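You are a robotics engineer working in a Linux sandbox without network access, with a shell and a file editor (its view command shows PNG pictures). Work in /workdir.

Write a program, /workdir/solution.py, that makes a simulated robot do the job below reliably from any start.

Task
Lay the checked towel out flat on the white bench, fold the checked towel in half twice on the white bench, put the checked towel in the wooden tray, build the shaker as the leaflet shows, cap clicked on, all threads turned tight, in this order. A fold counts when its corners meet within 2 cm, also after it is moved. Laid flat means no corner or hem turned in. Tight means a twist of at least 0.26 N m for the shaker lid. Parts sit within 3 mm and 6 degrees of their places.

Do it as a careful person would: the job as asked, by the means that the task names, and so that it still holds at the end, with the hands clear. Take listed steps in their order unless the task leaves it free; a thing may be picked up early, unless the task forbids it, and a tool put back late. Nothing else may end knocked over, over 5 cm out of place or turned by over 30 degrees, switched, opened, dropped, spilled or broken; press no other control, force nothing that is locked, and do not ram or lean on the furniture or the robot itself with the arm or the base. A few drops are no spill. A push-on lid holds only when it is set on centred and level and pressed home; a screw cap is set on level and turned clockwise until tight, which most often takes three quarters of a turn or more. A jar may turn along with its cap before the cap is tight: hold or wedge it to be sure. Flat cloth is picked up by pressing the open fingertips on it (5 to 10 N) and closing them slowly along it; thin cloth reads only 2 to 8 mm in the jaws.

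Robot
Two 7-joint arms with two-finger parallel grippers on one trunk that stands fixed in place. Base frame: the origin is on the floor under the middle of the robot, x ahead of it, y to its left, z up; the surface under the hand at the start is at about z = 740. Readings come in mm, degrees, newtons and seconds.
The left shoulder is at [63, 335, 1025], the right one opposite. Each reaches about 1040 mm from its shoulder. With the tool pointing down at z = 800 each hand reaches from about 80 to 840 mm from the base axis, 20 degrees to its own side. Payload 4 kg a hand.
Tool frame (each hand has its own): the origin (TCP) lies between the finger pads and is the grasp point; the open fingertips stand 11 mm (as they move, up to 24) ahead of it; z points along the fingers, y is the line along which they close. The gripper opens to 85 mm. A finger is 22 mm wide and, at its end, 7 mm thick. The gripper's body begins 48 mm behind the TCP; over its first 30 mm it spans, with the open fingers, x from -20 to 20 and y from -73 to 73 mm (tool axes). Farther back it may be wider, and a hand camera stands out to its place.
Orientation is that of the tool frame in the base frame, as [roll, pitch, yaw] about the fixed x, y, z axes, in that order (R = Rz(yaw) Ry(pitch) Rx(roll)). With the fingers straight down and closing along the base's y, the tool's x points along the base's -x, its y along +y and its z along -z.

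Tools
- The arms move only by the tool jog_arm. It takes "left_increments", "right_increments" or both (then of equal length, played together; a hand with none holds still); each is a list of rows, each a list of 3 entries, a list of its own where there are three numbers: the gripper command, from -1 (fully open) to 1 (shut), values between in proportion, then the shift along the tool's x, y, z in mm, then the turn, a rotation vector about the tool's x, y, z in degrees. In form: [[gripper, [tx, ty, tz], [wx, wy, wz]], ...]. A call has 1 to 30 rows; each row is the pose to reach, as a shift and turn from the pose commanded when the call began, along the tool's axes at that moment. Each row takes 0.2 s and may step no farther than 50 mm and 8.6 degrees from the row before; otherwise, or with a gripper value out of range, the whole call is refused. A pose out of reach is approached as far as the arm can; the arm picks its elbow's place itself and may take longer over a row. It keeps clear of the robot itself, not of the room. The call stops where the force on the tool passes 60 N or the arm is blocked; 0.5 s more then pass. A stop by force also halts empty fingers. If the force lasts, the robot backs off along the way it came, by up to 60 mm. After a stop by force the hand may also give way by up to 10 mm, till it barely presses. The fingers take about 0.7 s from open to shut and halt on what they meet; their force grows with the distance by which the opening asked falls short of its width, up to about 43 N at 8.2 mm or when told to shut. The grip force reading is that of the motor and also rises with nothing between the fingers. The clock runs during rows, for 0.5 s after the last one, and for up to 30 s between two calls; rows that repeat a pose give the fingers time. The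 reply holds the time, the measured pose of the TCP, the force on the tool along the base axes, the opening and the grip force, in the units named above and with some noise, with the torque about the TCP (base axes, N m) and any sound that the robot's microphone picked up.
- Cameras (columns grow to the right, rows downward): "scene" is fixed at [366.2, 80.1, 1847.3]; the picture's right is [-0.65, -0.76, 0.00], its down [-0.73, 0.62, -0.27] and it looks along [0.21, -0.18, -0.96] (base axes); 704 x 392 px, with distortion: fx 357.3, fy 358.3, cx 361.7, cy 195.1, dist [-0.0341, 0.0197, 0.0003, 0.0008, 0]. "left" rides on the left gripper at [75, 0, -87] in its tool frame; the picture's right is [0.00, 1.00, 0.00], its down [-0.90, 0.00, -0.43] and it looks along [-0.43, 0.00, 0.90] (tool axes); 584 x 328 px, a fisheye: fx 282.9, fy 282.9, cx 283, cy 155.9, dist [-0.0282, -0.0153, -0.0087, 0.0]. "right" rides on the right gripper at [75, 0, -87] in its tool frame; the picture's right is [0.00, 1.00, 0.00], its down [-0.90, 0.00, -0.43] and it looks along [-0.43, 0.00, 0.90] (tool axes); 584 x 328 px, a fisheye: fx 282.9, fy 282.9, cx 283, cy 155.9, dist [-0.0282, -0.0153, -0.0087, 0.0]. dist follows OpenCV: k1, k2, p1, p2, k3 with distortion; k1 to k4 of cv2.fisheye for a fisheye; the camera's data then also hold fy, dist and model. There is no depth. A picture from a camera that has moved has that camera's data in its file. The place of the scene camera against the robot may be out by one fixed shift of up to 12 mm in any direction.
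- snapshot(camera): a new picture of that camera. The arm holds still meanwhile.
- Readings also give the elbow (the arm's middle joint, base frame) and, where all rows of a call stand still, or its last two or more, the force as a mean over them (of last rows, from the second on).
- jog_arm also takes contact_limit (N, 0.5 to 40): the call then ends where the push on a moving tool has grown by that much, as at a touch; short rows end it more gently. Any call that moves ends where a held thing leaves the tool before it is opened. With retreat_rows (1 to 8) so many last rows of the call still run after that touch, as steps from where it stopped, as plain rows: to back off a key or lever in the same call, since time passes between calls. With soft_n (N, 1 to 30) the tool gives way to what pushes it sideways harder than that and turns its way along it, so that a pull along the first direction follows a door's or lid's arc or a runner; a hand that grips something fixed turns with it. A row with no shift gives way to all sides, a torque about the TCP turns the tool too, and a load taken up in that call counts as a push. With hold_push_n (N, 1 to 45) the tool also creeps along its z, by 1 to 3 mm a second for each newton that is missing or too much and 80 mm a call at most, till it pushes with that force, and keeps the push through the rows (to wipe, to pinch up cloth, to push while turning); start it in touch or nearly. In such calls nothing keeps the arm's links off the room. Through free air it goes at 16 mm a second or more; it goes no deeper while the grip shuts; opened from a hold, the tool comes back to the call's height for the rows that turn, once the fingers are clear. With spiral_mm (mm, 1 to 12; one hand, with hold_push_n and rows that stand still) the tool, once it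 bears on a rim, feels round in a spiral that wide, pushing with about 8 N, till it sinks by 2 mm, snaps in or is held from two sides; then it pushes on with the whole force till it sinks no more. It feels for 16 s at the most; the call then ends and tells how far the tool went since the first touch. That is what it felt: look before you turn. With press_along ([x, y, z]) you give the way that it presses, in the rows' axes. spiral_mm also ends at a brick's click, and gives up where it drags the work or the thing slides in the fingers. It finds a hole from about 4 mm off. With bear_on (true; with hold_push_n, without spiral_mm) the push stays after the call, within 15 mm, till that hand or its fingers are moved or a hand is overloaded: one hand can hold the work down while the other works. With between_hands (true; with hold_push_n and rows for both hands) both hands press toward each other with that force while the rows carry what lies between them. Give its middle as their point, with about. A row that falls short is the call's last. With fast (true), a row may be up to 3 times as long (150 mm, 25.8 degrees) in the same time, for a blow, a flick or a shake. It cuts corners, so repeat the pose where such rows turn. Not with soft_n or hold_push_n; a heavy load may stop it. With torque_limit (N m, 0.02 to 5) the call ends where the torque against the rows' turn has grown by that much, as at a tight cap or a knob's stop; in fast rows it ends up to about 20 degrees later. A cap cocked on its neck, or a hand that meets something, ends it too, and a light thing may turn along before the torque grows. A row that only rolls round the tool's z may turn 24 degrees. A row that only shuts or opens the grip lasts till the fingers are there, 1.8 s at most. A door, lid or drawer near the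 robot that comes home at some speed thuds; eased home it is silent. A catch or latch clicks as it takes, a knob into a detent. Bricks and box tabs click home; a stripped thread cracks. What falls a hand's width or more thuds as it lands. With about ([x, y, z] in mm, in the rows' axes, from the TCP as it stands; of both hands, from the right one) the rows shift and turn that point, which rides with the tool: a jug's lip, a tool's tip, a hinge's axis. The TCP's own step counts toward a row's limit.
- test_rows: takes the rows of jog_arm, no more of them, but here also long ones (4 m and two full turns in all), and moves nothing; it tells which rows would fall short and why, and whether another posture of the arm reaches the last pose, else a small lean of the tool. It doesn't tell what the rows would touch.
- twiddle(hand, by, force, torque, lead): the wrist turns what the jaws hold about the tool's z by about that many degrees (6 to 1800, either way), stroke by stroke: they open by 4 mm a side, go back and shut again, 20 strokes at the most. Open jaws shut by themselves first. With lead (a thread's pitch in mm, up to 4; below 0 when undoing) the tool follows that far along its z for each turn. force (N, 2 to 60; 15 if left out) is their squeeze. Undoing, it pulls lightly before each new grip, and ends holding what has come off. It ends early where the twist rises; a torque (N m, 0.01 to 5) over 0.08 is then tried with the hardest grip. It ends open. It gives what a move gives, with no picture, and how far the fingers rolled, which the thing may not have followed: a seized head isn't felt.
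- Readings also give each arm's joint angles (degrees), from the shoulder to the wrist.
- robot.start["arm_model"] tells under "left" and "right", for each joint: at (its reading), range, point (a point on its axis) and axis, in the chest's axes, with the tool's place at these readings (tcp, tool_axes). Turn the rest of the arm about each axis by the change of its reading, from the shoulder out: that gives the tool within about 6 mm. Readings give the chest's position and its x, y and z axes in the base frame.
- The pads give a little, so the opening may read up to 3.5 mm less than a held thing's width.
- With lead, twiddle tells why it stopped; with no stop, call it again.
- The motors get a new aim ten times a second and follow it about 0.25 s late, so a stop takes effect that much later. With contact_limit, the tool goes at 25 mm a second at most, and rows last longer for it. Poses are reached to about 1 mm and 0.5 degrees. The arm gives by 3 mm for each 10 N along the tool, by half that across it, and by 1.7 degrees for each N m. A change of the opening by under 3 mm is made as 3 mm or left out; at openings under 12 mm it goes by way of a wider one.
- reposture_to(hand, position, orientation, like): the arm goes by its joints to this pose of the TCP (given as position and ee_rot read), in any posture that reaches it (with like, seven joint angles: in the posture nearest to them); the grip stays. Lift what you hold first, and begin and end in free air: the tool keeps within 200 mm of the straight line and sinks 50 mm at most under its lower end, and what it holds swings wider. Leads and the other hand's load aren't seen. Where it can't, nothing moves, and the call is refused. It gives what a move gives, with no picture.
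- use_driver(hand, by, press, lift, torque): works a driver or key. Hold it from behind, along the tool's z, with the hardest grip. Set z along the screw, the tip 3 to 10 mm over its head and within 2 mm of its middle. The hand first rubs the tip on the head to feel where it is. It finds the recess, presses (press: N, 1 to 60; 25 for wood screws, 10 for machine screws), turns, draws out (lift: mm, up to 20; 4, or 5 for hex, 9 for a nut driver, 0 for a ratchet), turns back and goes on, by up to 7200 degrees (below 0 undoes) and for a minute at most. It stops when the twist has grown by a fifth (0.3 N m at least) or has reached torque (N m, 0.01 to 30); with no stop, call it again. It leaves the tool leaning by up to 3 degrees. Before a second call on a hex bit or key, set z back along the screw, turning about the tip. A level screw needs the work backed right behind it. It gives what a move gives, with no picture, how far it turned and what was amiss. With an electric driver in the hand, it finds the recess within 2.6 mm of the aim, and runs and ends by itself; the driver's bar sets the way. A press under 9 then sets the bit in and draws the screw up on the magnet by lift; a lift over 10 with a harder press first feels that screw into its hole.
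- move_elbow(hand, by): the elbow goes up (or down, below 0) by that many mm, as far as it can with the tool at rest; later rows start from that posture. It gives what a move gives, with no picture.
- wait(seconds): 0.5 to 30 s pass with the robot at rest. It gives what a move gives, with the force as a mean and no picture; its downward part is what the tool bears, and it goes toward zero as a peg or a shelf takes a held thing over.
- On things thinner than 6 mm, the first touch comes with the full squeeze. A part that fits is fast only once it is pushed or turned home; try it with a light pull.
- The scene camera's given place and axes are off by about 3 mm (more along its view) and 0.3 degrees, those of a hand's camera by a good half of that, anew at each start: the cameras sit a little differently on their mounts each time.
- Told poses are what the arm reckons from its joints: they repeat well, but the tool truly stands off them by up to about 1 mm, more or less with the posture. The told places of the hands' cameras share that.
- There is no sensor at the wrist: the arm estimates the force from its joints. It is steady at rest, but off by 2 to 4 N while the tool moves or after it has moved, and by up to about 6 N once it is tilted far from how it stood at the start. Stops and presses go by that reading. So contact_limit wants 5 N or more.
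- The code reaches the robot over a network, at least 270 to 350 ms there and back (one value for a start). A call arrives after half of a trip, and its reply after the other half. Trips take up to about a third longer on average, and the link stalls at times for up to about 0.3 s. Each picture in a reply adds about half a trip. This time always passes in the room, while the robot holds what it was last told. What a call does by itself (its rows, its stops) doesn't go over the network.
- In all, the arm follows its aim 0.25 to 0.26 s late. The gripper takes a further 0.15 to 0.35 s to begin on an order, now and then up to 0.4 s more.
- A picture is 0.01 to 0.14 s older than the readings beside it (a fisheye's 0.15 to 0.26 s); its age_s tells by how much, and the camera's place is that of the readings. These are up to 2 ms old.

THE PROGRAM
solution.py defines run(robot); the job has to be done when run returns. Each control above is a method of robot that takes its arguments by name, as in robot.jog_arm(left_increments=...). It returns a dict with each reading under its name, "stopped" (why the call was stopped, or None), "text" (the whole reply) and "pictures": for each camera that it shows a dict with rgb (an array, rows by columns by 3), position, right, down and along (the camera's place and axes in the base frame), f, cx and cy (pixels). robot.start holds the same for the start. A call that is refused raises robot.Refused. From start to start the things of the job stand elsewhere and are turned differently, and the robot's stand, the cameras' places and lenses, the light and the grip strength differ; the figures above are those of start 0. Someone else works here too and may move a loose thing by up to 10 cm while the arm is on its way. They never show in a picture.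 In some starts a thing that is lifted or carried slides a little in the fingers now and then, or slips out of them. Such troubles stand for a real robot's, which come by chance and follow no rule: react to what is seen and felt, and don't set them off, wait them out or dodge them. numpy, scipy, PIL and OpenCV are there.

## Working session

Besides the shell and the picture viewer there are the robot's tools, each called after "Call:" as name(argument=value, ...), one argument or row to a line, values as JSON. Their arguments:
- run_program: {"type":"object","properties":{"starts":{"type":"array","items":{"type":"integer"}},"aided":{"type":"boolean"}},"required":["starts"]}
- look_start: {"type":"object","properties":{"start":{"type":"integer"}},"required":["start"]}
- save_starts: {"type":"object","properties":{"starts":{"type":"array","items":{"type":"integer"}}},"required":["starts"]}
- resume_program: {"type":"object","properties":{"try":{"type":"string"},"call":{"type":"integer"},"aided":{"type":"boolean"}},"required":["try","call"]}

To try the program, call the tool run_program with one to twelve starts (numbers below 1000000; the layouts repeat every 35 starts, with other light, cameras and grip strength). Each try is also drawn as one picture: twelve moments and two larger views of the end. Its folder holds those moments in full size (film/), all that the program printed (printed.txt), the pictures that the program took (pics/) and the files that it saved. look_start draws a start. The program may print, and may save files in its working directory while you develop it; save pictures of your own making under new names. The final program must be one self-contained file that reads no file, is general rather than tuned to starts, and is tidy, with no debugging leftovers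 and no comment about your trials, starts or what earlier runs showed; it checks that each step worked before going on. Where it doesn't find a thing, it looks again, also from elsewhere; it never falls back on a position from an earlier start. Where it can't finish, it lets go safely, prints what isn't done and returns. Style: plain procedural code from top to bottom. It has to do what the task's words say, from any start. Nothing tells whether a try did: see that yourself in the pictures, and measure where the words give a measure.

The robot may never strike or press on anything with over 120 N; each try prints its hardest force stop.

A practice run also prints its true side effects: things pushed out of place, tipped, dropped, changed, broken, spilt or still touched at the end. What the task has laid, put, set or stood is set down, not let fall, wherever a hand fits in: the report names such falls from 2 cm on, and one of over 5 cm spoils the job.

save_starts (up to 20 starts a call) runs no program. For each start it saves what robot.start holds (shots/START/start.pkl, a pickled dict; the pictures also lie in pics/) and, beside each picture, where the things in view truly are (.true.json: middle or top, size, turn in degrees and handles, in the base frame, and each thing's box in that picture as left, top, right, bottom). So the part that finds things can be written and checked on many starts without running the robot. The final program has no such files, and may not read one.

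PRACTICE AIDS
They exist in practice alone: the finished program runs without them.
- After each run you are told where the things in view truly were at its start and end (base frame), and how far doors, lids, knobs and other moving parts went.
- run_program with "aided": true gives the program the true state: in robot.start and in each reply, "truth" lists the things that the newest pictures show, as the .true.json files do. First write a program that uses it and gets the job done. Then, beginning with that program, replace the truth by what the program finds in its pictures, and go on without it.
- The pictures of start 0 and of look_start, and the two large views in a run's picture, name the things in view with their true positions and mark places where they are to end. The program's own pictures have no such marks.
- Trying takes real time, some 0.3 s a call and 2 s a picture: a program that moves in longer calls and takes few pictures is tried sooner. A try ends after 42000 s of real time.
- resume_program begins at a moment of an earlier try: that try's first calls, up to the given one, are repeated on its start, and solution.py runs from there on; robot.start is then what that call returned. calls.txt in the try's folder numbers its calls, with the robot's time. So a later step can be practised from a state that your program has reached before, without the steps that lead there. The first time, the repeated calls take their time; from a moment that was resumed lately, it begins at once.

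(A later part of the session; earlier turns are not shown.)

```bash
cd /workdir && cat src/c_towel.py | sed -n 1,520p
```

```text
# ---------------------------------------------------------------- holding cloth

def clamp(hands):
    """Shuts the fingers with their full force, which they only reach once they are off the bench."""
    play({hand: [here(hand, 6), here(hand, 6, 3 * UP), here(hand, 0, 3 * UP), here(hand, 0, 3 * UP)] for hand in hands})
    for _ in range(3):
        weak = [hand for hand in hands if now["reply"][hand + "_finger_force"] < 19]
        if weak:
            play({hand: [here(hand, gap(hand) + 4, UP), here(hand, 0, UP), here(hand, 0, UP)] for hand in weak})


def pinch(spots, opening):
    """Presses the open fingertips on the cloth at {hand: (place, yaw)} and closes them along it."""
    aim.update({hand: (yaw, UPRIGHT) for hand, (place, yaw) in spots.items()})
    tilts = {hand: level_tilt(hand, np.r_[place, TOP + 8], yaw) for hand, (place, yaw) in spots.items()}
    log("    >> tilts", {hand: round(float(np.linalg.norm(t))) for hand, t in tilts.items()})  #dev
    glide({hand: by_tips(hand, np.r_[place, TOP + 60], yaw, tilts[hand], opening) for hand, (place, yaw) in spots.items()})
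    for opening in (opening, opening + 6, opening + 12):
        goals = {hand: by_tips(hand, np.r_[place, TOP + 8], yaw, tilts[hand], opening) for hand, (place, yaw) in spots.items()}
        play({hand: line(pos(hand), rot(hand), *goal, step=99, count=3) + [goal] * 2 for hand, goal in goals.items()})
        closing = [opening] * 3 + list(np.linspace(opening, 13, (opening - 8) // 5))
        bear({hand: [here(hand, g, rot(hand)[:, 2] * (tip_reach(opening) - tip_reach(g))) for g in closing] for hand in spots}, 7)
        clamp(list(spots))
        spots = {hand: spots[hand] for hand in spots if gap(hand) < 0.5}
        if not spots:
            return
        play({hand: [here(hand, opening + 6)] * 2 for hand in spots})
    raise Trouble("the fingers did not catch the towel")


def sweep(goals, count, power=1.0, yaws=None, tilt=None):
    """Carries pinched cloth to {hand: fingertips}, starting and ending softly. With a power over 1 it goes across early."""
    progress = np.cumsum(np.convolve(np.ones(count), np.ones(4))) / (4 * count)
    paths = {}
    for hand, goal in goals.items():
        start, (yaw0, tilt0) = tip(hand), aim[hand]
        aim[hand] = yaw1, tilt1 = yaws[hand] if yaws else yaw0, tilt0 if tilt is None else tilt
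        offset = turn_vector(rot(hand) @ by_tips(hand, start, yaw0, tilt0)[1].T)
        paths[hand] = []
        for s in progress:
            tips = start + (goal - start) * [1 - (1 - s) ** power, 1 - (1 - s) ** power, s]
            r = by_tips(hand, tips, yaw0 + (yaw1 - yaw0) * s, np.multiply(tilt0, 1 - s) + np.multiply(tilt1, s))[1]
            r = turn(offset * (1 - s)) @ r
            paths[hand].append((tips - 24 * r[:, 2], r, 0))
    play(paths)
    check_held(goals)


def check_held(hands):
    if any(gap(hand) < 0.4 for hand in hands):
        raise Trouble("the towel slipped out of the fingers")


def has_layers(hand, count):
    return 0.9 * count - 0.2 < gap(hand) < count + 3.3


def let_go(hands, opening, rise=80):
    play({hand: [here(hand, opening)] * 3 + line(pos(hand), rot(hand), *here(hand, opening, (UP - rot(hand)[:, 2]) * rise / 2), count=5)
          for hand in hands})


def scoop(place, inward, opening):
    """The right hand takes the far end of the edge that the left holds up: one finger holds it down while the other slides in under it.
    That slackens the edge, so the left hand draws it straight before the fingers shut."""
    def pose(g, lead=0):
        tilt = np.cross(np.r_[inward, 0], UP) * min(10, math.degrees(math.asin(2 / (g + 7))))
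        p, r, _ = by_tips("right", np.r_[place + inward * (opening - 10 - g / 2), TOP + 9], yaw_across(inward, 0), tilt, g)
        return p, r, max(13, g - lead)
    first, slack = pose(opening), pos("left")
    move("right", first[0] + 40 * UP, first[1], opening)
    if move("right", first[0], step=8, contact_limit=12):
        return False
    tw("scoop", "right")  #dev
    closing = [pose(g, 5) for g in np.linspace(opening, 13, (opening - 8) // 5)]
    bear({"right": [first] * 3 + closing}, 10, press_along=downward("right"), bear_on=True)
    tw("raised", "right")  #dev
    move("left", slack + 10 * unit(tip("left") - tip("right")), step=3)
    tw("drawn", "right")  #dev
    clamp(["right"])
    log("    >> scoop", gap("right"))  #dev
    tw("scooped", "right")  #dev
    if has_layers("right", 2):
        return True
    move("left", slack, step=3)
    return False


def grip_overhang(hand, place, inward, r, opening, way, bite, layers):
    """Takes a hem that hangs over the bench's edge by its two faces, or else lets it be. The lower fingertip follows way: (inward, z)."""
    side = np.sign(r[:2, 1] @ inward)
    drift = 1.3 * (r[:2, 2] - inward * (r[:2, 2] @ inward)) / -r[2, 2]

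    def pose(s, z, g=opening):
        return by_finger(np.r_[place + inward * s + drift * (TOP + 8 - z), z], r, g, side)
    entry = pose(*way[0])
    move(hand, pose(way[0][0], TOP + 50)[0], r, opening)
    move(hand, pose(way[0][0], TOP + 8)[0])
    if move(hand, entry[0], step=5, contact_limit=10):
        deepest = way[0][1] + pos(hand)[2] - entry[0][2] + 2
        log("    !! deepest", deepest)  #dev
        if deepest > TOP - 10:
            raise Trouble("there is no room for the fingers beside the bench")
        way = [(s, max(z, deepest)) for s, z in way]
    play({hand: line(pos(hand), rot(hand), *pose(*way[1]), count=3) + [pose(*point) for point in way[2:] + way[-1:]]})
    tw("under", hand)  #dev
    last, z = way[-1]
    closing = [pose(last + (bite - last) * s, z, opening + (13 - opening) * s) for s in np.linspace(0, 1, 13)]
    play({hand: jaws_first(closing) + [pose(bite, z, 0)] * 3})
    if now["reply"][hand + "_finger_force"] < 19:
        clamp([hand])
    log("    >> overhang", gap(hand))  #dev
    if has_layers(hand, layers):
        return True
    tw("missed", hand)  #dev
    play({hand: jaws_first(closing[::-1]) + [pose(*point) for point in way[-1:] + way[::-1]] + [pose(way[0][0], TOP + 50)]})
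    return False


def slide_off(hand, way, opening):
    """Opens a little, with the lower finger kept still, draws the fingers out along this way and lifts them."""
    tips, r = tip(hand), rot(hand)
    shifts = [np.multiply(way, s) for s in (0, 0, 0, *range(0, 50, 5))]
    play({hand: [by_finger(tips + shift, r, opening, -1) for shift in shifts + [shifts[-1] + z * UP for z in (15, 50)]]})


# ---------------------------------------------------------------- the towel

LONG, WIDE = 452.0, 314.0


def look_pose(hand, centre):
    """A pose beside centre from which the hand's camera looks straight down."""
    side = 1 if hand == "left" else -1
    return np.r_[centre + [0, side * 165], TOP + 260], turn([-25 * side, 0, 0]) @ down(-90 * side), 85


def hover(centre):
    goals = {hand: look_pose(hand, np.array(centre, float)) for hand in HANDS}
    for hand in reversed(HANDS):
        if np.linalg.norm(turn_vector(goals[hand][1] @ rot(hand).T)) > 50:
            swing(hand, *goals[hand][:2])
    glide(goals)


def look_down(centre):
    hover(centre)
    return [snap(hand) for hand in HANDS]


def find_scene():
    """Finds the towel, the bench's front edge, the foot of the leaflet and the tray."""
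    first = [prepared(now["robot"].start["pictures"][hand], 85) for hand in HANDS]
    if now["reply"]["right_joint angles"][1] < 0 or now["reply"]["right_elbow"][1] < -450:
        call("move_elbow", hand="right", by=120)
    swing("left", [430, 200, 1080], down(-120))
    first.append(snap("left"))
    outline = towel_outline(first, (550, -100), 450)
    centres = [(520, -100), (520, 80), (520, -250)]
    if outline is not None:
        centres.insert(0, outline.mean(0))
    for _ in range(6):
        centre = centres.pop(0)
        mark("start")  #dev
        pics = look_down(centre)
        outline = towel_outline(pics, centre, 330)
        if outline is not None and np.linalg.norm(outline.mean(0) - centre) < 25:
            break
        if outline is not None:
            centres.insert(0, outline.mean(0))
        if not centres:
            raise Trouble("the towel was not found")
    if outline is None:
        raise Trouble("the towel was not found")
    middle, near = outline.mean(0), outline[:, 0].min()
    edge = front_edge(pics, middle[1], near - 150, near + 25) or front_edge(look_down(centre - [80, 0]), middle[1], near - 220, near + 25)
    if edge is None:
        raise Trouble("the bench's edge was not found")
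    scene.update(middle=middle, outline=outline, edge=edge, foot=leaflet_foot(pics, middle[1], edge + 385, edge + 560))
    scene["tray"] = tray_pose(first + pics, middle + [30, 320], edge) or look_at_tray(middle + [30, 320])
    log("    >> scene", middle.round(), round(edge, 1), [round(scene["foot"](middle[1] + y)) for y in (-156, 156)], scene["tray"])  #dev
    return pics


def look_at_tray(guess):
    for shift in ((0, -50), (0, 70), (110, 0), (-90, 0)):
        p = np.r_[guess + shift, TOP + 280]
        swing("left", p, lean("left", p, -90))
        mark("tray")  #dev
        tray = tray_pose([snap("left")], guess, scene["edge"])
        if tray:
            log("    >> tray", tray)  #dev
            return tray
    raise Trouble("the tray was not found")


def tray_rim(near, far):
    """The y of the tray's rightmost point between these distances from the bench's edge."""
    centre, angle = scene["tray"]
    corners = [centre + (a * heading(angle) + b * heading(angle + 90))[:2] for a, b in ((-145, 110), (-145, -110), (145, -110), (145, 110))]
    rim = np.vstack([np.linspace(a, b, 40) for a, b in zip(corners, corners[1:])])
    return rim[(rim[:, 0] > scene["edge"] + near) & (rim[:, 0] < scene["edge"] + far), 1].min(initial=1000)


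def nudge_tray():
    """Slides the tray a little to the left where it leaves the towel too little room. Tells whether it did."""
    need = min(40, scene["middle"][1] + max(191 - tray_rim(-50, 240), 161 - tray_rim(-50, LONG + 13)))
    log("    >> nudge", round(need))  #dev
    if need < 8:
        return False
    centre, angle = scene["tray"]
    pose = lambda s, z: by_tips("left", np.r_[centre, TOP + z] + s * heading(angle + 90), angle - 90, opening=85)
    move("left", *pose(60, 140))
    move("left", *pose(60, 16), step=20)
    move("left", *pose(93 + need, 16), step=6, contact_limit=25)
    play({"left": [here("left", 85, shift) for shift in ((0, -12, 0), (0, -12, 120))]})
    scene["tray"] = look_at_tray(centre + [0, need])
    return True


def nudge_leaflet():
    """Slides the leaflet a little back where it leaves the towel too little room. Tells whether it did."""
    ys = {"left": scene["middle"][1] + 50, "right": scene["middle"][1] - 140}
    need = {hand: np.clip(scene["edge"] + LONG - 2 - scene["foot"](y), -14, 36) for hand, y in ys.items()}
    log("    >> leaflet", need)  #dev
    if max(need.values()) < 16:
        return False
    hover(scene["middle"])

    def pose(hand, s, z):
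        side = 1 if hand == "left" else -1
        return by_tips(hand, np.array([scene["foot"](ys[hand]) - 7 + s, ys[hand], TOP + z + 3]), -90 * side, (-20 * side, 0, 0))
    play({hand: [pose(hand, -40, 90), pose(hand, -14, 30), pose(hand, -14, 9), pose(hand, -14, 9)] for hand in HANDS})
    tw("leaflet", "left")  #dev
    goals = {hand: pose(hand, need[hand] + 50 * pose(hand, need[hand], 9)[1][0, 2], 9) for hand in HANDS}
    play({hand: line(pos(hand), rot(hand), *goal, count=10) for hand, goal in goals.items()}, contact_limit=12)
    tw("leaflet pushed", "left")  #dev
    play({hand: [here(hand, 0, shift) for shift in ((-10, 0, 8), (-50, 0, 90))] for hand in HANDS})
    return True


def pinch_row(cells, row, left, right, opening):
    """Pinches the towel with both hands, at these offsets (away, to the left) from the two outer squares of a row."""
    a, b = check_at(cells, row, 7)[0], check_at(cells, row, 0)[0]
    across = unit(a - b)
    axes = np.array([-left_of(across), across])
    pinch({"left": (a + left @ axes, yaw_across(axes[0], -90)), "right": (b + right @ axes, yaw_across(axes[0], 90))}, opening)


def lay_back(y, longer):
    """Lifts the pinched towel, so that its flaps fall open, and lays it down with its far hem first. It hangs longer by {hand: mm}."""
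    near = min(scene["edge"], math.sqrt(700 ** 2 - (SHOULDER["left"][1] - y - 135) ** 2) - 237)
    left, right = tip("left"), tip("right")
    sides = {"left": left[1], "right": right[1] + 4}
    sweep({hand: np.array([left[0] - 33, sides[hand], TOP + 290 + longer[hand]]) for hand in HANDS}, 12, yaws={"left": -90, "right": 90})
    y -= (sides["left"] + sides["right"]) / 2
    sweep({hand: np.array([near + 380, y + sides[hand], TOP + 245 + longer[hand]]) for hand in HANDS}, 7)
    sweep({hand: np.array([near + 125 - longer[hand], y + sides[hand], TOP + 35 + 0.7 * longer[hand]]) for hand in HANDS}, 16, 1.7)
    let_go(HANDS, 45)


def shake_out(pics, y):
    """Takes the crumpled towel at two squares on its far side and lays it down anew."""
    outline = towel_outline(pics, scene["middle"], 330)
    if outline is None:
        raise Trouble("the towel was lost from sight")
    dots = np.array([p for pic in pics for p in dark_checks(pic, TOP + 4)])

    def square(offset):
        nearest = dots[np.linalg.norm(dots - outline.mean(0) - offset, axis=1).argmin()]
        return dots[np.linalg.norm(dots - nearest, axis=1) < 14].mean(0)
    pinch({"left": (square((34, 129)) + [14.5, -5], -90), "right": (square((72, -140)) + [8, -18], 90)}, 50)
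    lay_back(y - 18, {"left": 0, "right": 35})


def drape(cells, reach, y, far):
    """Hangs the towel by the ends of its far hem in front of the bench, and draws it up over the edge till that hem is at far."""
    def hold(columns, aside):
        seen = [column for column in columns if (0, column) in cells] or columns[:1]
        column = next((column for column in seen if reach[column] >= 22), seen[0])
        return 14 if reach[column] >= 22 else -5, aside if column == columns[0] else PITCH * (column - columns[0])
    edge = scene["edge"]
    holds = {"left": hold((7, 6), -5), "right": hold((0, 1), -19)}
    pinch_row(cells, 0, holds["left"], holds["right"], 46)
    span = 7 * PITCH + holds["left"][1] - holds["right"][1]
    span = np.clip(np.linalg.norm(tip("left") - tip("right")), span - 8, span + 1)
    sides = {"left": y + span / 2, "right": y - span / 2}
    to = lambda x, z, way: {hand: np.array([x, sides[hand], z]) + way * (holds[hand][0] - 14) for hand in HANDS}
    sweep(to(edge - 25, TOP + 445, UP), 22, 0.8, {"left": -90, "right": 90})
    sweep(to(edge - 20, TOP + 260, UP), 6)
    sweep(to(far - 42, TOP + 28, heading(0)), 22, tilt=(0, -20, 0))
    sweep(to(far - 42, TOP + 20, heading(0)), 2)
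    stroke = [(0, 0), (0, 0), (6, -3), (12, -6), (18, -9), (24, -11), (20, 5), (15, 25), (10, 45), (5, 65)]
    play({hand: [here(hand, 24, (x, 0, z)) for x, z in stroke] for hand in HANDS})


def pull_back(cells, row, by):
    """Draws the towel a little toward the robot, which unrolls its far hem and brings that within reach."""
    pinch_row(cells, row, (0, -13), (0, -10), 46)
    sweep({hand: tip(hand) + [-by, 0, 0.4 * by] for hand in HANDS}, 12, yaws={"left": -90, "right": 90})
    let_go(HANDS, 45)


def row_counts(cells, rows):
    return np.array([sum((row, column) in cells for column in range(8)) for row in range(rows)])


def lies_flat(cells, reach, least, far):
    """All rows of squares show, but for one that hangs over the bench's edge, and the far hem runs out fully in at least so many columns."""
    counts = row_counts(cells, 11)
    if counts[:10].min() < 6 or counts[:10].sum() < 77 or ((reach >= 22) & (reach <= 40)).sum() < least:
        return False
    return counts[10] >= 5 or check_at(cells, 10, 4)[0][0] < scene["edge"] + 10 and check_at(cells, 0, 4)[0][0] > far - 58


def lay_flat(pics):
    y = min(scene["middle"][1] + 8, tray_rim(-50, LONG + 13) - WIDE / 2 - 12)
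    far = min(scene["foot"](y - WIDE / 2) + 2, scene["foot"](y + WIDE / 2) + 2, scene["edge"] + LONG + 13)
    cells, reach = {}, None
    for attempt in range(8):
        counts = row_counts(cells, 10)
        depth = check_at(cells, 0, 4)[0][0] - scene["edge"] if cells else 0
        try:
            mark("l1")  #dev
            if counts[5:8].sum() >= 18 and depth > 335:
                pull_back(cells, 6, 105)
            elif counts[:4].sum() < 18:
                shake_out(pics, y)
            elif depth > 245 and (min(reach[[0, 7]]) < 22 or (reach < 22).sum() > 1):
                pull_back(cells, 2 if counts[3] == 8 else 1, 80)
            else:
                mark("flat")  #dev
                drape(cells, reach, y, far)
        except Trouble:
            log("    !! flat step failed")  #dev
            let_go_safely()
        pics = look_down((scene["edge"] + 215, y))
        cells = scene["cells"] = lattice(pics, TOP + 2.5)
        reach = hem_reach(pics, cells) if cells else None
        log("    >> rows", row_counts(cells, 11), reach)  #dev
        if attempt == 1 and FORCE: continue  #dev
        if attempt == STOP_L1: raise Cap()  #dev
        if lies_flat(cells, reach, 8 - attempt // 2, far):
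            return
    raise Trouble("the towel would not lie flat")


def fold_across():
    """Lifts the towel by its middle line, so that it hangs doubled, and draws it on to the bench with its hems overhanging."""
    edge = scene["edge"]
    y = min(scene["middle"][1] + 8, tray_rim(-50, 240) - 186)
    pinch_row(scene["cells"], 5, (4, -13), (6, -10), 44)
    span, skew = np.linalg.norm(tip("left") - tip("right")), 10
    left = y + WIDE / 2 - 18
    to = lambda x, z: {"left": np.array([x, left, z]), "right": np.array([x, left - span, z])}
    sweep(to(tip("left")[0], TOP + 250), 10, yaws={"left": -90, "right": 90})
    sweep(to(edge - 40, TOP + 250), 9)
    sweep(to(edge - 20, TOP + 160), 4)
    goals, slant = to(edge + 184, TOP + 12), math.degrees(skew / span)
    goals["right"][0] += skew
    sweep(goals, 18, yaws={"left": slant - 90, "right": slant + 90}, tilt=(0, 20, 0))
    let_go(HANDS, 30)
    for shift in (165, 130):
        mark("f1")  #dev
        scene["views"] = look_down((max(edge + shift, 235 + shift), y))
        scene["cells"] = lattice(scene["views"], TOP + 6)
        counts = row_counts(scene["cells"], 8)
        log("    >> rows", counts)  #dev
        if counts[1:5].sum() >= 26 and counts[6:].sum() <= 3:
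            return
    raise Trouble("the first fold is not even")


def carry(goals, rolls, count):
    """Carries the flap to {hand: fingertips}, while the hands roll to {hand: roll}."""
    paths = {}
    for hand, goal in goals.items():
        start, roll = tip(hand), now[hand + " roll"]
        offset = turn_vector(rot(hand) @ rolled(hand, start, roll).T)
        paths[hand] = []
        for s in np.arange(1, count + 1) / count:
            tips = start + (goal - start) * s
            r = turn(offset * (1 - s)) @ rolled(hand, tips, roll + (rolls[hand] - roll) * s)
            paths[hand].append((tips - 24 * r[:, 2], r, 0))
        now[hand + " roll"] = rolls[hand]
    play(paths)
    check_held(goals)


def tension():
    return (now["reply"]["left_force"][0] - now["reply"]["right_force"][0]) / 2


def take_left_side(cells):
    """The left hand takes the two overhanging corners and lifts the left edge by them. Then the right takes the far end of that edge."""
    edge, ahead, leftward = scene["edge"], np.array([1.0, 0]), np.array([0, 1.0])
    square, away, across = check_at(cells, 5, 7)
    side = (square + 13 * across)[1]
    corner = np.array([edge - 16, side - 6 + stripes_end(scene["views"][0], np.array([edge - 2, side]), ahead, leftward)])
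    log("    >> left side", round(corner[1] + 6 - side))  #dev
    above = np.r_[corner + 20, TOP + 120]
    swing("left", above, rolled("left", above, -28, 12))
    square = check_at(cells, 0, 7)[0]
    above = np.r_[square + [0, -145], TOP + 190]
    swing("right", above, lean("right", above, 0))
    play({"right": [by_tips("right", np.r_[square - 20 * away - 30 * across, TOP + z], 0, (0, 15, 0)) for z in (60, 60, 30, 12, 12)]})
    bear({"right": [here("right", 0)] * 4}, 9, press_along=downward("right"), bear_on=True)
    way = [(-16, TOP - 41), (16, TOP - 40), (16, TOP - 25), (19, TOP - 8), (26, TOP + 7)]
    r = rolled("left", np.r_[corner, TOP], -28, 12)
    if not any(grip_overhang("left", corner + shift, -leftward, r, 85, way, 33, 2) for shift in ((0, 0), (1, 4), (2, -4), (0, 9))):
        raise Trouble("the fingers did not catch the two corners")
    tw("c shut", "left")  #dev
    move("right", pos("right") + 25 * UP, step=10)
    now.update({"left roll": -28, "right roll": 0})
    carry({"left": tip("left") + [3 - 75 * rot("left")[0, 2], -13, 53]}, {"left": -15}, 6)
    if gap("left") < 2.05:
        raise Trouble("one of the two corners slipped out of the fingers")
    for attempt in range(5):
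        above = np.r_[square + [0, -10], TOP + 120]
        move("right", above, lean("right", above, 0), 80)
        mark("rod")  #dev
        seen = end_check(snap("right"), square, ahead, leftward, 11)
        log("    >> rod end moved", None if seen is None else (seen - square).round())  #dev
        if seen is not None and (seen - square)[1] > -20 and np.linalg.norm(seen - square) < 45:
            square = seen
        place = square - 3 * away + (5 - min(attempt, 3)) * across
        place[1] = max(place[1] - 4, min(place[1], tray_rim(place[0] - edge - 14, place[0] - edge + 14) - 26))
        if scoop(place, -across, 44):
            return
        let_go(["right"], 44, 40)
    raise Trouble("the fingers did not catch the end of the fold")


def slid_by(pics, corner, along):
    """How far the lower half has slid to the left at its near and its far end, going by its outer squares."""
    dots = np.array([p for pic in pics for p in dark_checks(pic, TOP + 4)]).reshape(-1, 2) - corner
    ahead, off = dots @ along, dots @ left_of(along) - 32
    shown = (abs(off) < 24) & (ahead > 5) & (ahead < 240) & (dots[:, 0] + corner[0] > scene["edge"] + 10)
    outer = shown & ~(shown & (abs(ahead - ahead[:, None]) < 15) & (off < off[:, None] - 10)).any(1)
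    halves = [(np.median(ahead[half]), np.median(off[half])) for half in (outer & (ahead < 120), outer & (ahead >= 120)) if half.any()]
    log("    >> outer", np.round(halves).tolist())  #dev
    if len(halves) == 2 and halves[1][0] - halves[0][0] > 100:
        return np.polyval(np.polyfit(*np.transpose(halves), 1), (0, LONG / 2))
    return [np.median(off[outer]) if outer.any() else 0] * 2


def lower_corners(y):
    """The two right corners of the half that lies on the bench, which are expected at about this y."""
    ahead, leftward = np.array([1.0, 0]), np.array([0, 1.0])
    mark("f2 top")  #dev
    near = end_check(snap("left"), np.array([scene["edge"] + 30, y + 36]), -ahead, -leftward)
    far = end_check(snap("right"), np.array([scene["edge"] + 235, y + 30]), ahead, -leftward)
    log("    >> base", near, far)  #dev
    if near is None and far is None:
        raise Trouble("the towel's lower half was not seen")
    near, far = far - [203, -20] if near is None else near, near + [203, -20] if far is None else far
    along = unit(far - near)
    return near - 25 * along - 32 * left_of(along), far + 3 * along - 32 * left_of(along)


def fold_along():
    """Turns the left half over on to the right one like a page, and aims it at where the lower corners are seen."""
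    square, away, across = check_at(scene["cells"], 5, 0)
    near = square - 22 * away - 32 * across
    take_left_side(scene["cells"])
    edge, span, slack = scene["edge"], np.linalg.norm(tip("right") - tip("left")) + 1, math.inf

    def flap(x, y, z, far_y, far_z, left_roll, right_roll, count):
        """Carries the flap on, and brings the hands closer for the next step where they stretch its edge."""
        nonlocal span
        far = np.array([x + math.sqrt(span ** 2 - (far_y - y) ** 2 - (far_z - z) ** 2), far_y, TOP + far_z])
        carry({"left": np.array([x, y, TOP + z]), "right": far}, {"left": left_roll, "right": right_roll}, count)
        if tension() > slack + 1.8:
            span = max(span - tension() + slack, 202)
    y = tip("right")[1] - 8
    rest = max(min(tray_rim(-50, 240) - 222, scene["middle"][1] - 36), near[1] + 30)
    flap(edge + 12, y, 55, y + 4, 50, -15, -10, 6)
    span, slack = np.clip(span + 2, 211, 218), np.clip(tension(), 0, 1.5)
    flap(edge + 12, rest + 245, 74, rest + 268, 76, -10, -5, 8)
    flap(edge + 14, rest + 174, 130, rest + 192, 129, 0, 0, 6)
    near, far = lower_corners(rest)

    def approach(short, z, far_z, roll, count):
        log("    >> corners", near.round(), far.round())  #dev
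        flap(near[0] + 9, near[1] + 39 + short, z, far[1] + 32 + short, far_z, roll, roll * 8 / 7, count)
    approach(128, 127, 130, 0, 2)
    approach(92, 100, 123, 13, 4)
    for step in ((52, 62, 102, 26, 5), (22, 36, 72, 31, 4)):
        approach(*step)
        mark("f2 pull")  #dev
        slid = slid_by([snap(hand) for hand in HANDS], near, unit(far - near))
        near, far = near + [0, slid[0]], far + [0, slid[1]]
    for step in ((7, 21, 44, 34, 3), (1, 14, 22, 35, 2)):
        approach(*step)
        along = unit(far - near)
        mark("f2 low")  #dev
        near = near + [0, 2 - side_line(snap("left"), near + along * max(-2, edge - 6 - near[0]), along, -left_of(along))]
    approach(0, 12, 15, 35, 2)
    tw("f2 laid", "left")  #dev
    slide_off("right", (0.15, -0.8, 0.5), 26)
    tw("f2 far off", "right")  #dev
    slide_off("left", (-1, 0, 0), 13)
    tw("f2 open", "left")  #dev
    above = np.r_[max(near[0] + 80, 380), near[1] + 300, TOP + 220]
    move("left", above, lean("left", above, 0), 85)
    scene["packet"] = near, unit(far - near)
    check_packet(near)


def check_packet(corner):
    """The squares of the top layer must lie in rows that end about over this corner of the lower one."""
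    middle = corner + [LONG / 4, WIDE / 4]
    for shift, height in ((25, 230), (-20, 190), (-60, 150)):
        p = np.r_[middle + [shift, 0], TOP + height]
        move("right", p, lean("right", p, 0), 85)
        mark("packet")  #dev
        pic = snap("right")
        cells = lattice([pic], TOP + 9)
```

```bash
cd /workdir && cat src/c_towel.py | sed -n 520,600p; cat src/a_motion.py
```

```text
        cells = lattice([pic], TOP + 9)
        rows = np.flatnonzero(row_counts(cells, 8) >= 2)
        log("    >> packet", row_counts(cells, 8))  #dev
        if 3 <= len(rows) <= 6 and np.linalg.norm(check_at(cells, rows[-1], 0)[0] - corner - [33, 0]) < 55:
            return
    if towel_outline([pic], middle, 200) is None:
        raise Trouble("the folded towel was not found")
    print("The folded towel's top layer is not smooth.")


def take_packet(r):
    """The right hand slides the packet a little over the bench's edge, and the left takes all its layers there."""
    edge, (corner, along) = scene["edge"], scene["packet"]
    x, y = corner + along * LONG / 2 + left_of(along) * (WIDE / 4 - 5) + [32, 0]
    aside, above = np.array([x, y - 170, TOP + 220]), np.array([edge - 12, corner[1] + 30, TOP + 130])
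    move("right", aside, lean("right", aside, 0), 70)
    swing("left", above, r)
    play({"right": [by_tips("right", np.array([x, y, TOP + z]), 0, opening=70) for z in (90, 60, 25, 8, 2, 2)]})
    free, overhang, shy = 22, 22, np.interp(edge, (230, 330), (6, 0))
    for _ in range(4):
        mark("t pushed")  #dev
        pics = [snap("left")]
        while corner[0] > edge - overhang + 3 and len(pics) < 9:
            short = min(corner[0] - edge + overhang, 22)
            log("    >> short", round(short), corner.round())  #dev
            shifts = np.linspace(0, short + free, 3 + int(short + free) // 4)
            play({"right": [here("right", 70, (-shift, 0, 0)) for shift in (*shifts[1:], shifts[-1])]})
            pics.append(snap("left"))
            corner, free = corner + checks_shift(pics[-2:], corner + [50, 45], (-0.5 * short - 2, 0)), 0
        log("    >> hem", corner.round())  #dev
        deep = min(edge - 7 - corner[0], 27)
        depth = 22 if deep < 21 or edge < 260 else 32
        way = [(-12, TOP - depth), (deep - shy, TOP - depth + 1), (deep - 0.7 * shy, TOP - depth / 2), (deep, TOP - 4), (deep + 5, TOP + 10)]
        if grip_overhang("left", corner + [0, 30], np.array([1.0, 0]), r, 85, way, deep + 9 + shy, 4):
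            tw("t pinched", "left")  #dev
            play({"right": [here("right", 70, shift) for shift in ((6, 0, 8), (8, 0, 50), (40, -200, 190))]})
            return
        move("left", above)
        overhang = min(overhang + 5, 32, edge - 205)
    raise Trouble("the fingers did not catch all the layers")


def put_in_tray():
    """Lifts the packet by its hems and draws it over the tray's far rim down into the tray."""
    centre, angle = scene["tray"] = look_at_tray(scene["tray"][0])
    slope = np.interp(scene["edge"], (230, 330), (30, 42))
    sideways = np.clip((-200 - scene["packet"][0][1]) / 4.7, 0, 16)

    def slant(yaw, back):
        return turn_vector(turn(heading(yaw + 90) * -back) @ turn(heading(yaw) * -sideways))
    take_packet(turn(slant(0, slope)) @ down(-90))
    aim["left"] = (-90, slant(0, slope))
    sweep({"left": np.r_[tip("left")[:2] + [170, 0], TOP + 290]}, 15, 0.8, tilt=slant(0, 0))
    along = heading(angle)[:2]
    sweep({"left": np.r_[centre + 160 * along, TOP + 290]}, 14, yaws={"left": angle - 90}, tilt=slant(angle, 0))
    tw("t hang", "left")  #dev
    sweep({"left": np.r_[centre + 160 * along, TOP + 255]}, 3)
    sweep({"left": np.r_[centre - 86 * along - 44 * left_of(along), TOP + 15]}, 22, 1.2, tilt=slant(angle, 30))
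    tw("t laid", "left")  #dev
    tips, r = tip("left"), rot("left")
    side = np.sign(r[:2, 1] @ along)
    retreat = [(6, 0, 13), (6, 0, 13), (10, 0, 20), (10, 0, 26), (10, 0, 26)] + [(10 + 4 * k, 7 * k, 26) for k in range(1, 9)]
    play({"left": [by_finger(tips + np.r_[-along * back, z], r, opening, side) for back, z, opening in retreat]})
    for shift in (-25, 30):
        p = np.r_[centre + [0, shift], TOP + 230]
        move("left", p, lean("left", p, -90), 85)
        mark("end")  #dev
        outline = towel_outline([snap("left")], centre, 220)
        log("    >> in tray", None if outline is None else (outline.mean(0) - centre).round())  #dev
        if outline is not None and np.linalg.norm(outline.mean(0) - centre) < 50:
            return
    raise Trouble("the towel does not lie well inside the tray")
"""Lays the towel flat, folds it twice, puts it in the tray and builds the shaker. Units: mm, degrees, newtons."""
import math
import re

import cv2
import numpy as np
from scipy.optimize import least_squares, minimize
from scipy.spatial.transform import Rotation

TOP = 740.0
UP = np.array([0.0, 0.0, 1.0])
HANDS = ("left", "right")
SHOULDER = {"left": np.array([63.0, 335.0, 1025.0]), "right": np.array([63.0, -335.0, 1025.0])}
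UPRIGHT = (0, 0, 0)

now = {}    # the robot, its last reply, what it has heard, and the opening last asked of each hand
aim = {}    # the yaw and tilt with which each hand carries the cloth
scene = {}  # what the cameras have found


class Trouble(Exception):
    """A step has not worked."""


# ---------------------------------------------------------------- geometry

def unit(v):
    return np.array(v, float) / np.linalg.norm(v)


def heading(angle):
    return np.array([math.cos(math.radians(angle)), math.sin(math.radians(angle)), 0.0])


def bearing(v):
    return math.degrees(math.atan2(v[1], v[0]))


def left_of(v):
    return np.array([-v[1], v[0]])


def turn(vector):
    return Rotation.from_rotvec(np.asarray(vector, float), degrees=True).as_matrix()


def turn_vector(r):
    return Rotation.from_matrix(r).as_rotvec(degrees=True)


def down(yaw):
    """Fingers straight down, with the hand's camera on the side that yaw points to."""
    return turn(UP * yaw) @ np.diag([1.0, -1.0, -1.0])


def yaw_across(direction, near):
    """The yaw nearest to near at which the fingers close along this direction."""
    return (bearing(direction) - near) % 180 - 90 + near


def tip_reach(opening):
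    """How far the fingertips stand ahead of the TCP."""
    return math.sqrt(57 ** 2 - (opening / 2 - 5.5) ** 2) - 33


def wrist_span(hand, p, r):
    return np.linalg.norm(p - 309.5 * r[:, 2] - SHOULDER[hand])


def lean(hand, p, yaw, tilt=UPRIGHT, nearest=290):
    """Fingers down and tilted as asked, leant further where the wrist would be too far from the shoulder or too near."""
    axis, r, angle = heading(bearing(p - SHOULDER[hand]) - 90), turn(tilt) @ down(yaw), 0.0
    while wrist_span(hand, p, turn(axis * angle) @ r) > 720 and angle < 75:
        angle += 0.5
    while wrist_span(hand, p, turn(axis * angle) @ r) < nearest and angle > -45:
        angle -= 0.5
    return turn(axis * angle) @ r


def by_tips(hand, tips, yaw, tilt=UPRIGHT, opening=0):
    """The pose that has the point between the fingertips at tips."""
    r = lean(hand, tips + 24 * UP, yaw, tilt)
    return tips - tip_reach(opening) * r[:, 2], r, opening


def by_finger(point, r, opening, side):
    """The pose that has the tip of one finger at this point; the other lies to this side along the tool's y."""
    return point - r[:, 2] * tip_reach(opening) + side * r[:, 1] * opening / 2, r, opening


def level_tilt(hand, tips, yaw):
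    """The least tilt with which the hand reaches this place while its two fingertips stay level."""
    tilts = [heading(yaw + 90) * angle for angle in sorted(range(-15, 16), key=abs)]
    return next((tilt for tilt in tilts if wrist_span(hand, tips + 24 * UP, turn(tilt) @ down(yaw)) < 719), UPRIGHT)


def rolled(hand, tips, roll, least_pitch=0):
    """Fingers closing sideways and pointing to the left by roll."""
    for pitch in np.arange(least_pitch, 30.5, 0.5):
        tilt = turn([roll, 0, 0]) @ turn([0, pitch, 0])
        r = tilt @ down(0)
        if wrist_span(hand, tips - 24 * r[:, 2], r) >= 262:
            break
    return lean(hand, tips + 24 * UP, 0, turn_vector(tilt), 240)


def line(p0, r0, p, r, opening, step=45, count=1):
    """The poses along a straight way, in at least count rows."""
    w = turn_vector(r @ r0.T)
    count = max(count, math.ceil(np.linalg.norm(p - p0) / step), math.ceil(np.linalg.norm(w) / 7.5))
    return [(p0 + (p - p0) * k / count, turn(w * k / count) @ r0, opening) for k in range(1, count + 1)]


def jaws_first(path):
    """The fingers follow an order later than the arm does, so they get theirs two rows early."""
    return [(p, r, later[2]) for (p, r, _), later in zip(path, path[2:] + path[-1:] * 2)]


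def tool_pose(hand, angles):
    model = now["robot"].start["arm_model"][hand]
    r, p = np.eye(3), np.array(now["robot"].start["chest position"], float)
    for axis, point, at, angle in zip(model["axis"], model["point"], model["at"], angles):
        step = turn(unit(axis) * (angle - at))
        p, r = p + r @ (point - step @ point), r @ step
    return r @ model["tcp"] + p, r @ np.array(model["tool_axes"]).T


def upright_posture(hand, p, r):
    """Joint angles for this pose with the elbow up."""
    model = now["robot"].start["arm_model"][hand]
    limits = np.array(model["range"])

    def miss(angles):
        position, orientation = tool_pose(hand, angles)
        return np.r_[position - p, 5 * turn_vector(orientation @ r.T), 0.05 * angles[2]]
    best = None
    for roll in (0, 110, -110):
        first = [bearing(p - SHOULDER[hand]) * model["axis"][0][2], 25, 0, 85, 0, 70, roll]
        fit = least_squares(miss, first, bounds=(limits[:, 0] + 3, limits[:, 1] - 3), max_nfev=40)
        if best is None or fit.cost < best.cost - 0.1:
            best = fit
        if best.cost < 0.05:
            break
    return best.x


# ---------------------------------------------------------------- readings and motion

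def pos(hand):
    return np.array(now["reply"][hand + "_position"], float)


def rot(hand):
    return Rotation.from_euler("xyz", now["reply"][hand + "_ee_rot"], degrees=True).as_matrix()


def tip(hand, opening=0):
    return pos(hand) + tip_reach(opening) * rot(hand)[:, 2]


def gap(hand):
    return now["reply"][hand + "_finger_gap"]


def here(hand, opening, shift=(0, 0, 0)):
    return pos(hand) + shift, rot(hand), opening


def call(control, **arguments):
    """Runs one of the robot's controls, and gives the reason why it stopped, or an empty text."""
    now["reply"] = reply = getattr(now["robot"], control)(**arguments)
    log_reply(control, arguments, reply)  #dev
    now["heard"] += "".join(re.findall(r"heard:.*", reply["text"]))
    stopped = reply["stopped"] or ""
    if "blocked" in stopped or "passed its limit" in stopped:
        raise Trouble("an arm met something on its way")
    return stopped


def rows_to(hand, path):
    p0, r0 = pos(hand), rot(hand)
    return [[float(np.clip(1 - opening / 42.5, -1, 1)), (r0.T @ (p - p0)).tolist(), turn_vector(r0.T @ r).tolist()]
            for p, r, opening in path]


def play(paths, **options):
    """Takes one hand or both through lists of (position, orientation, opening). Gives the reason for a stop."""
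    fine = {hand: [here(hand, 0)] for hand in paths}
    for poses in zip(*paths.values()):
        count = max(len(line(*fine[hand][-1][:2], *pose, 48)) for hand, pose in zip(paths, poses))
        for hand, pose in zip(paths, poses):
            fine[hand] += line(*fine[hand][-1][:2], *pose, 48, count)
    stopped = call("jog_arm", **{hand + "_increments": rows_to(hand, path[1:31]) for hand, path in fine.items()}, **options)
    now.update({hand: path[:31][-1][2] for hand, path in fine.items()})
    done = int(re.search(r"row (\d+)|$", stopped)[1] or 30)
    still_held = "left the tool" in stopped and all(gap(hand) > 0.4 for hand in paths)
    rest = {hand: path[done + 1:] for hand, path in fine.items() if path[done + 1:]}
    if stopped and not still_held:
        return stopped
    return play(rest, **options) if rest else ""


def move(hand, p, r=None, opening=None, step=45, **options):
    r, opening = rot(hand) if r is None else r, now[hand] if opening is None else opening
    return play({hand: line(pos(hand), rot(hand), np.array(p, float), r, opening, step)}, **options)


def glide(goals):
    """Straight ways for one hand or both, ending together."""
    play({hand: [goal] for hand, goal in goals.items()})


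def swing(hand, p, r):
    """Goes to a pose by the joints, and ends with the elbow up."""
    p = np.array(p, float)
    try:
        call("reposture_to", hand=hand, position=p.tolist(), like=upright_posture(hand, p, r).tolist(),
             orientation=Rotation.from_matrix(r).as_euler("xyz", degrees=True).tolist())
    except now["robot"].Refused:
        log("    >> REFUSED swing", hand, p.round())  #dev
        move(hand, p, r)


def jaws(hand, opening):
    play({hand: [here(hand, opening)]})


def sink(hand, z, limit=6):
    """Goes gently down to this height. Tells whether it touched something on the way."""
    return "changed by" in move(hand, np.r_[pos(hand)[:2], z], step=2.5, contact_limit=limit)


def bear(paths, newtons, **options):
    """Presses with this force over and above what the hands read in free air."""
    idle = np.mean([now["reply"][hand + "_force"][2] for hand in paths])
    return play(paths, hold_push_n=float(np.clip(newtons + idle, max(4, newtons - 3), min(45, newtons + 8))), **options)


def downward(hand):
    return (-rot(hand)[2]).tolist()
```

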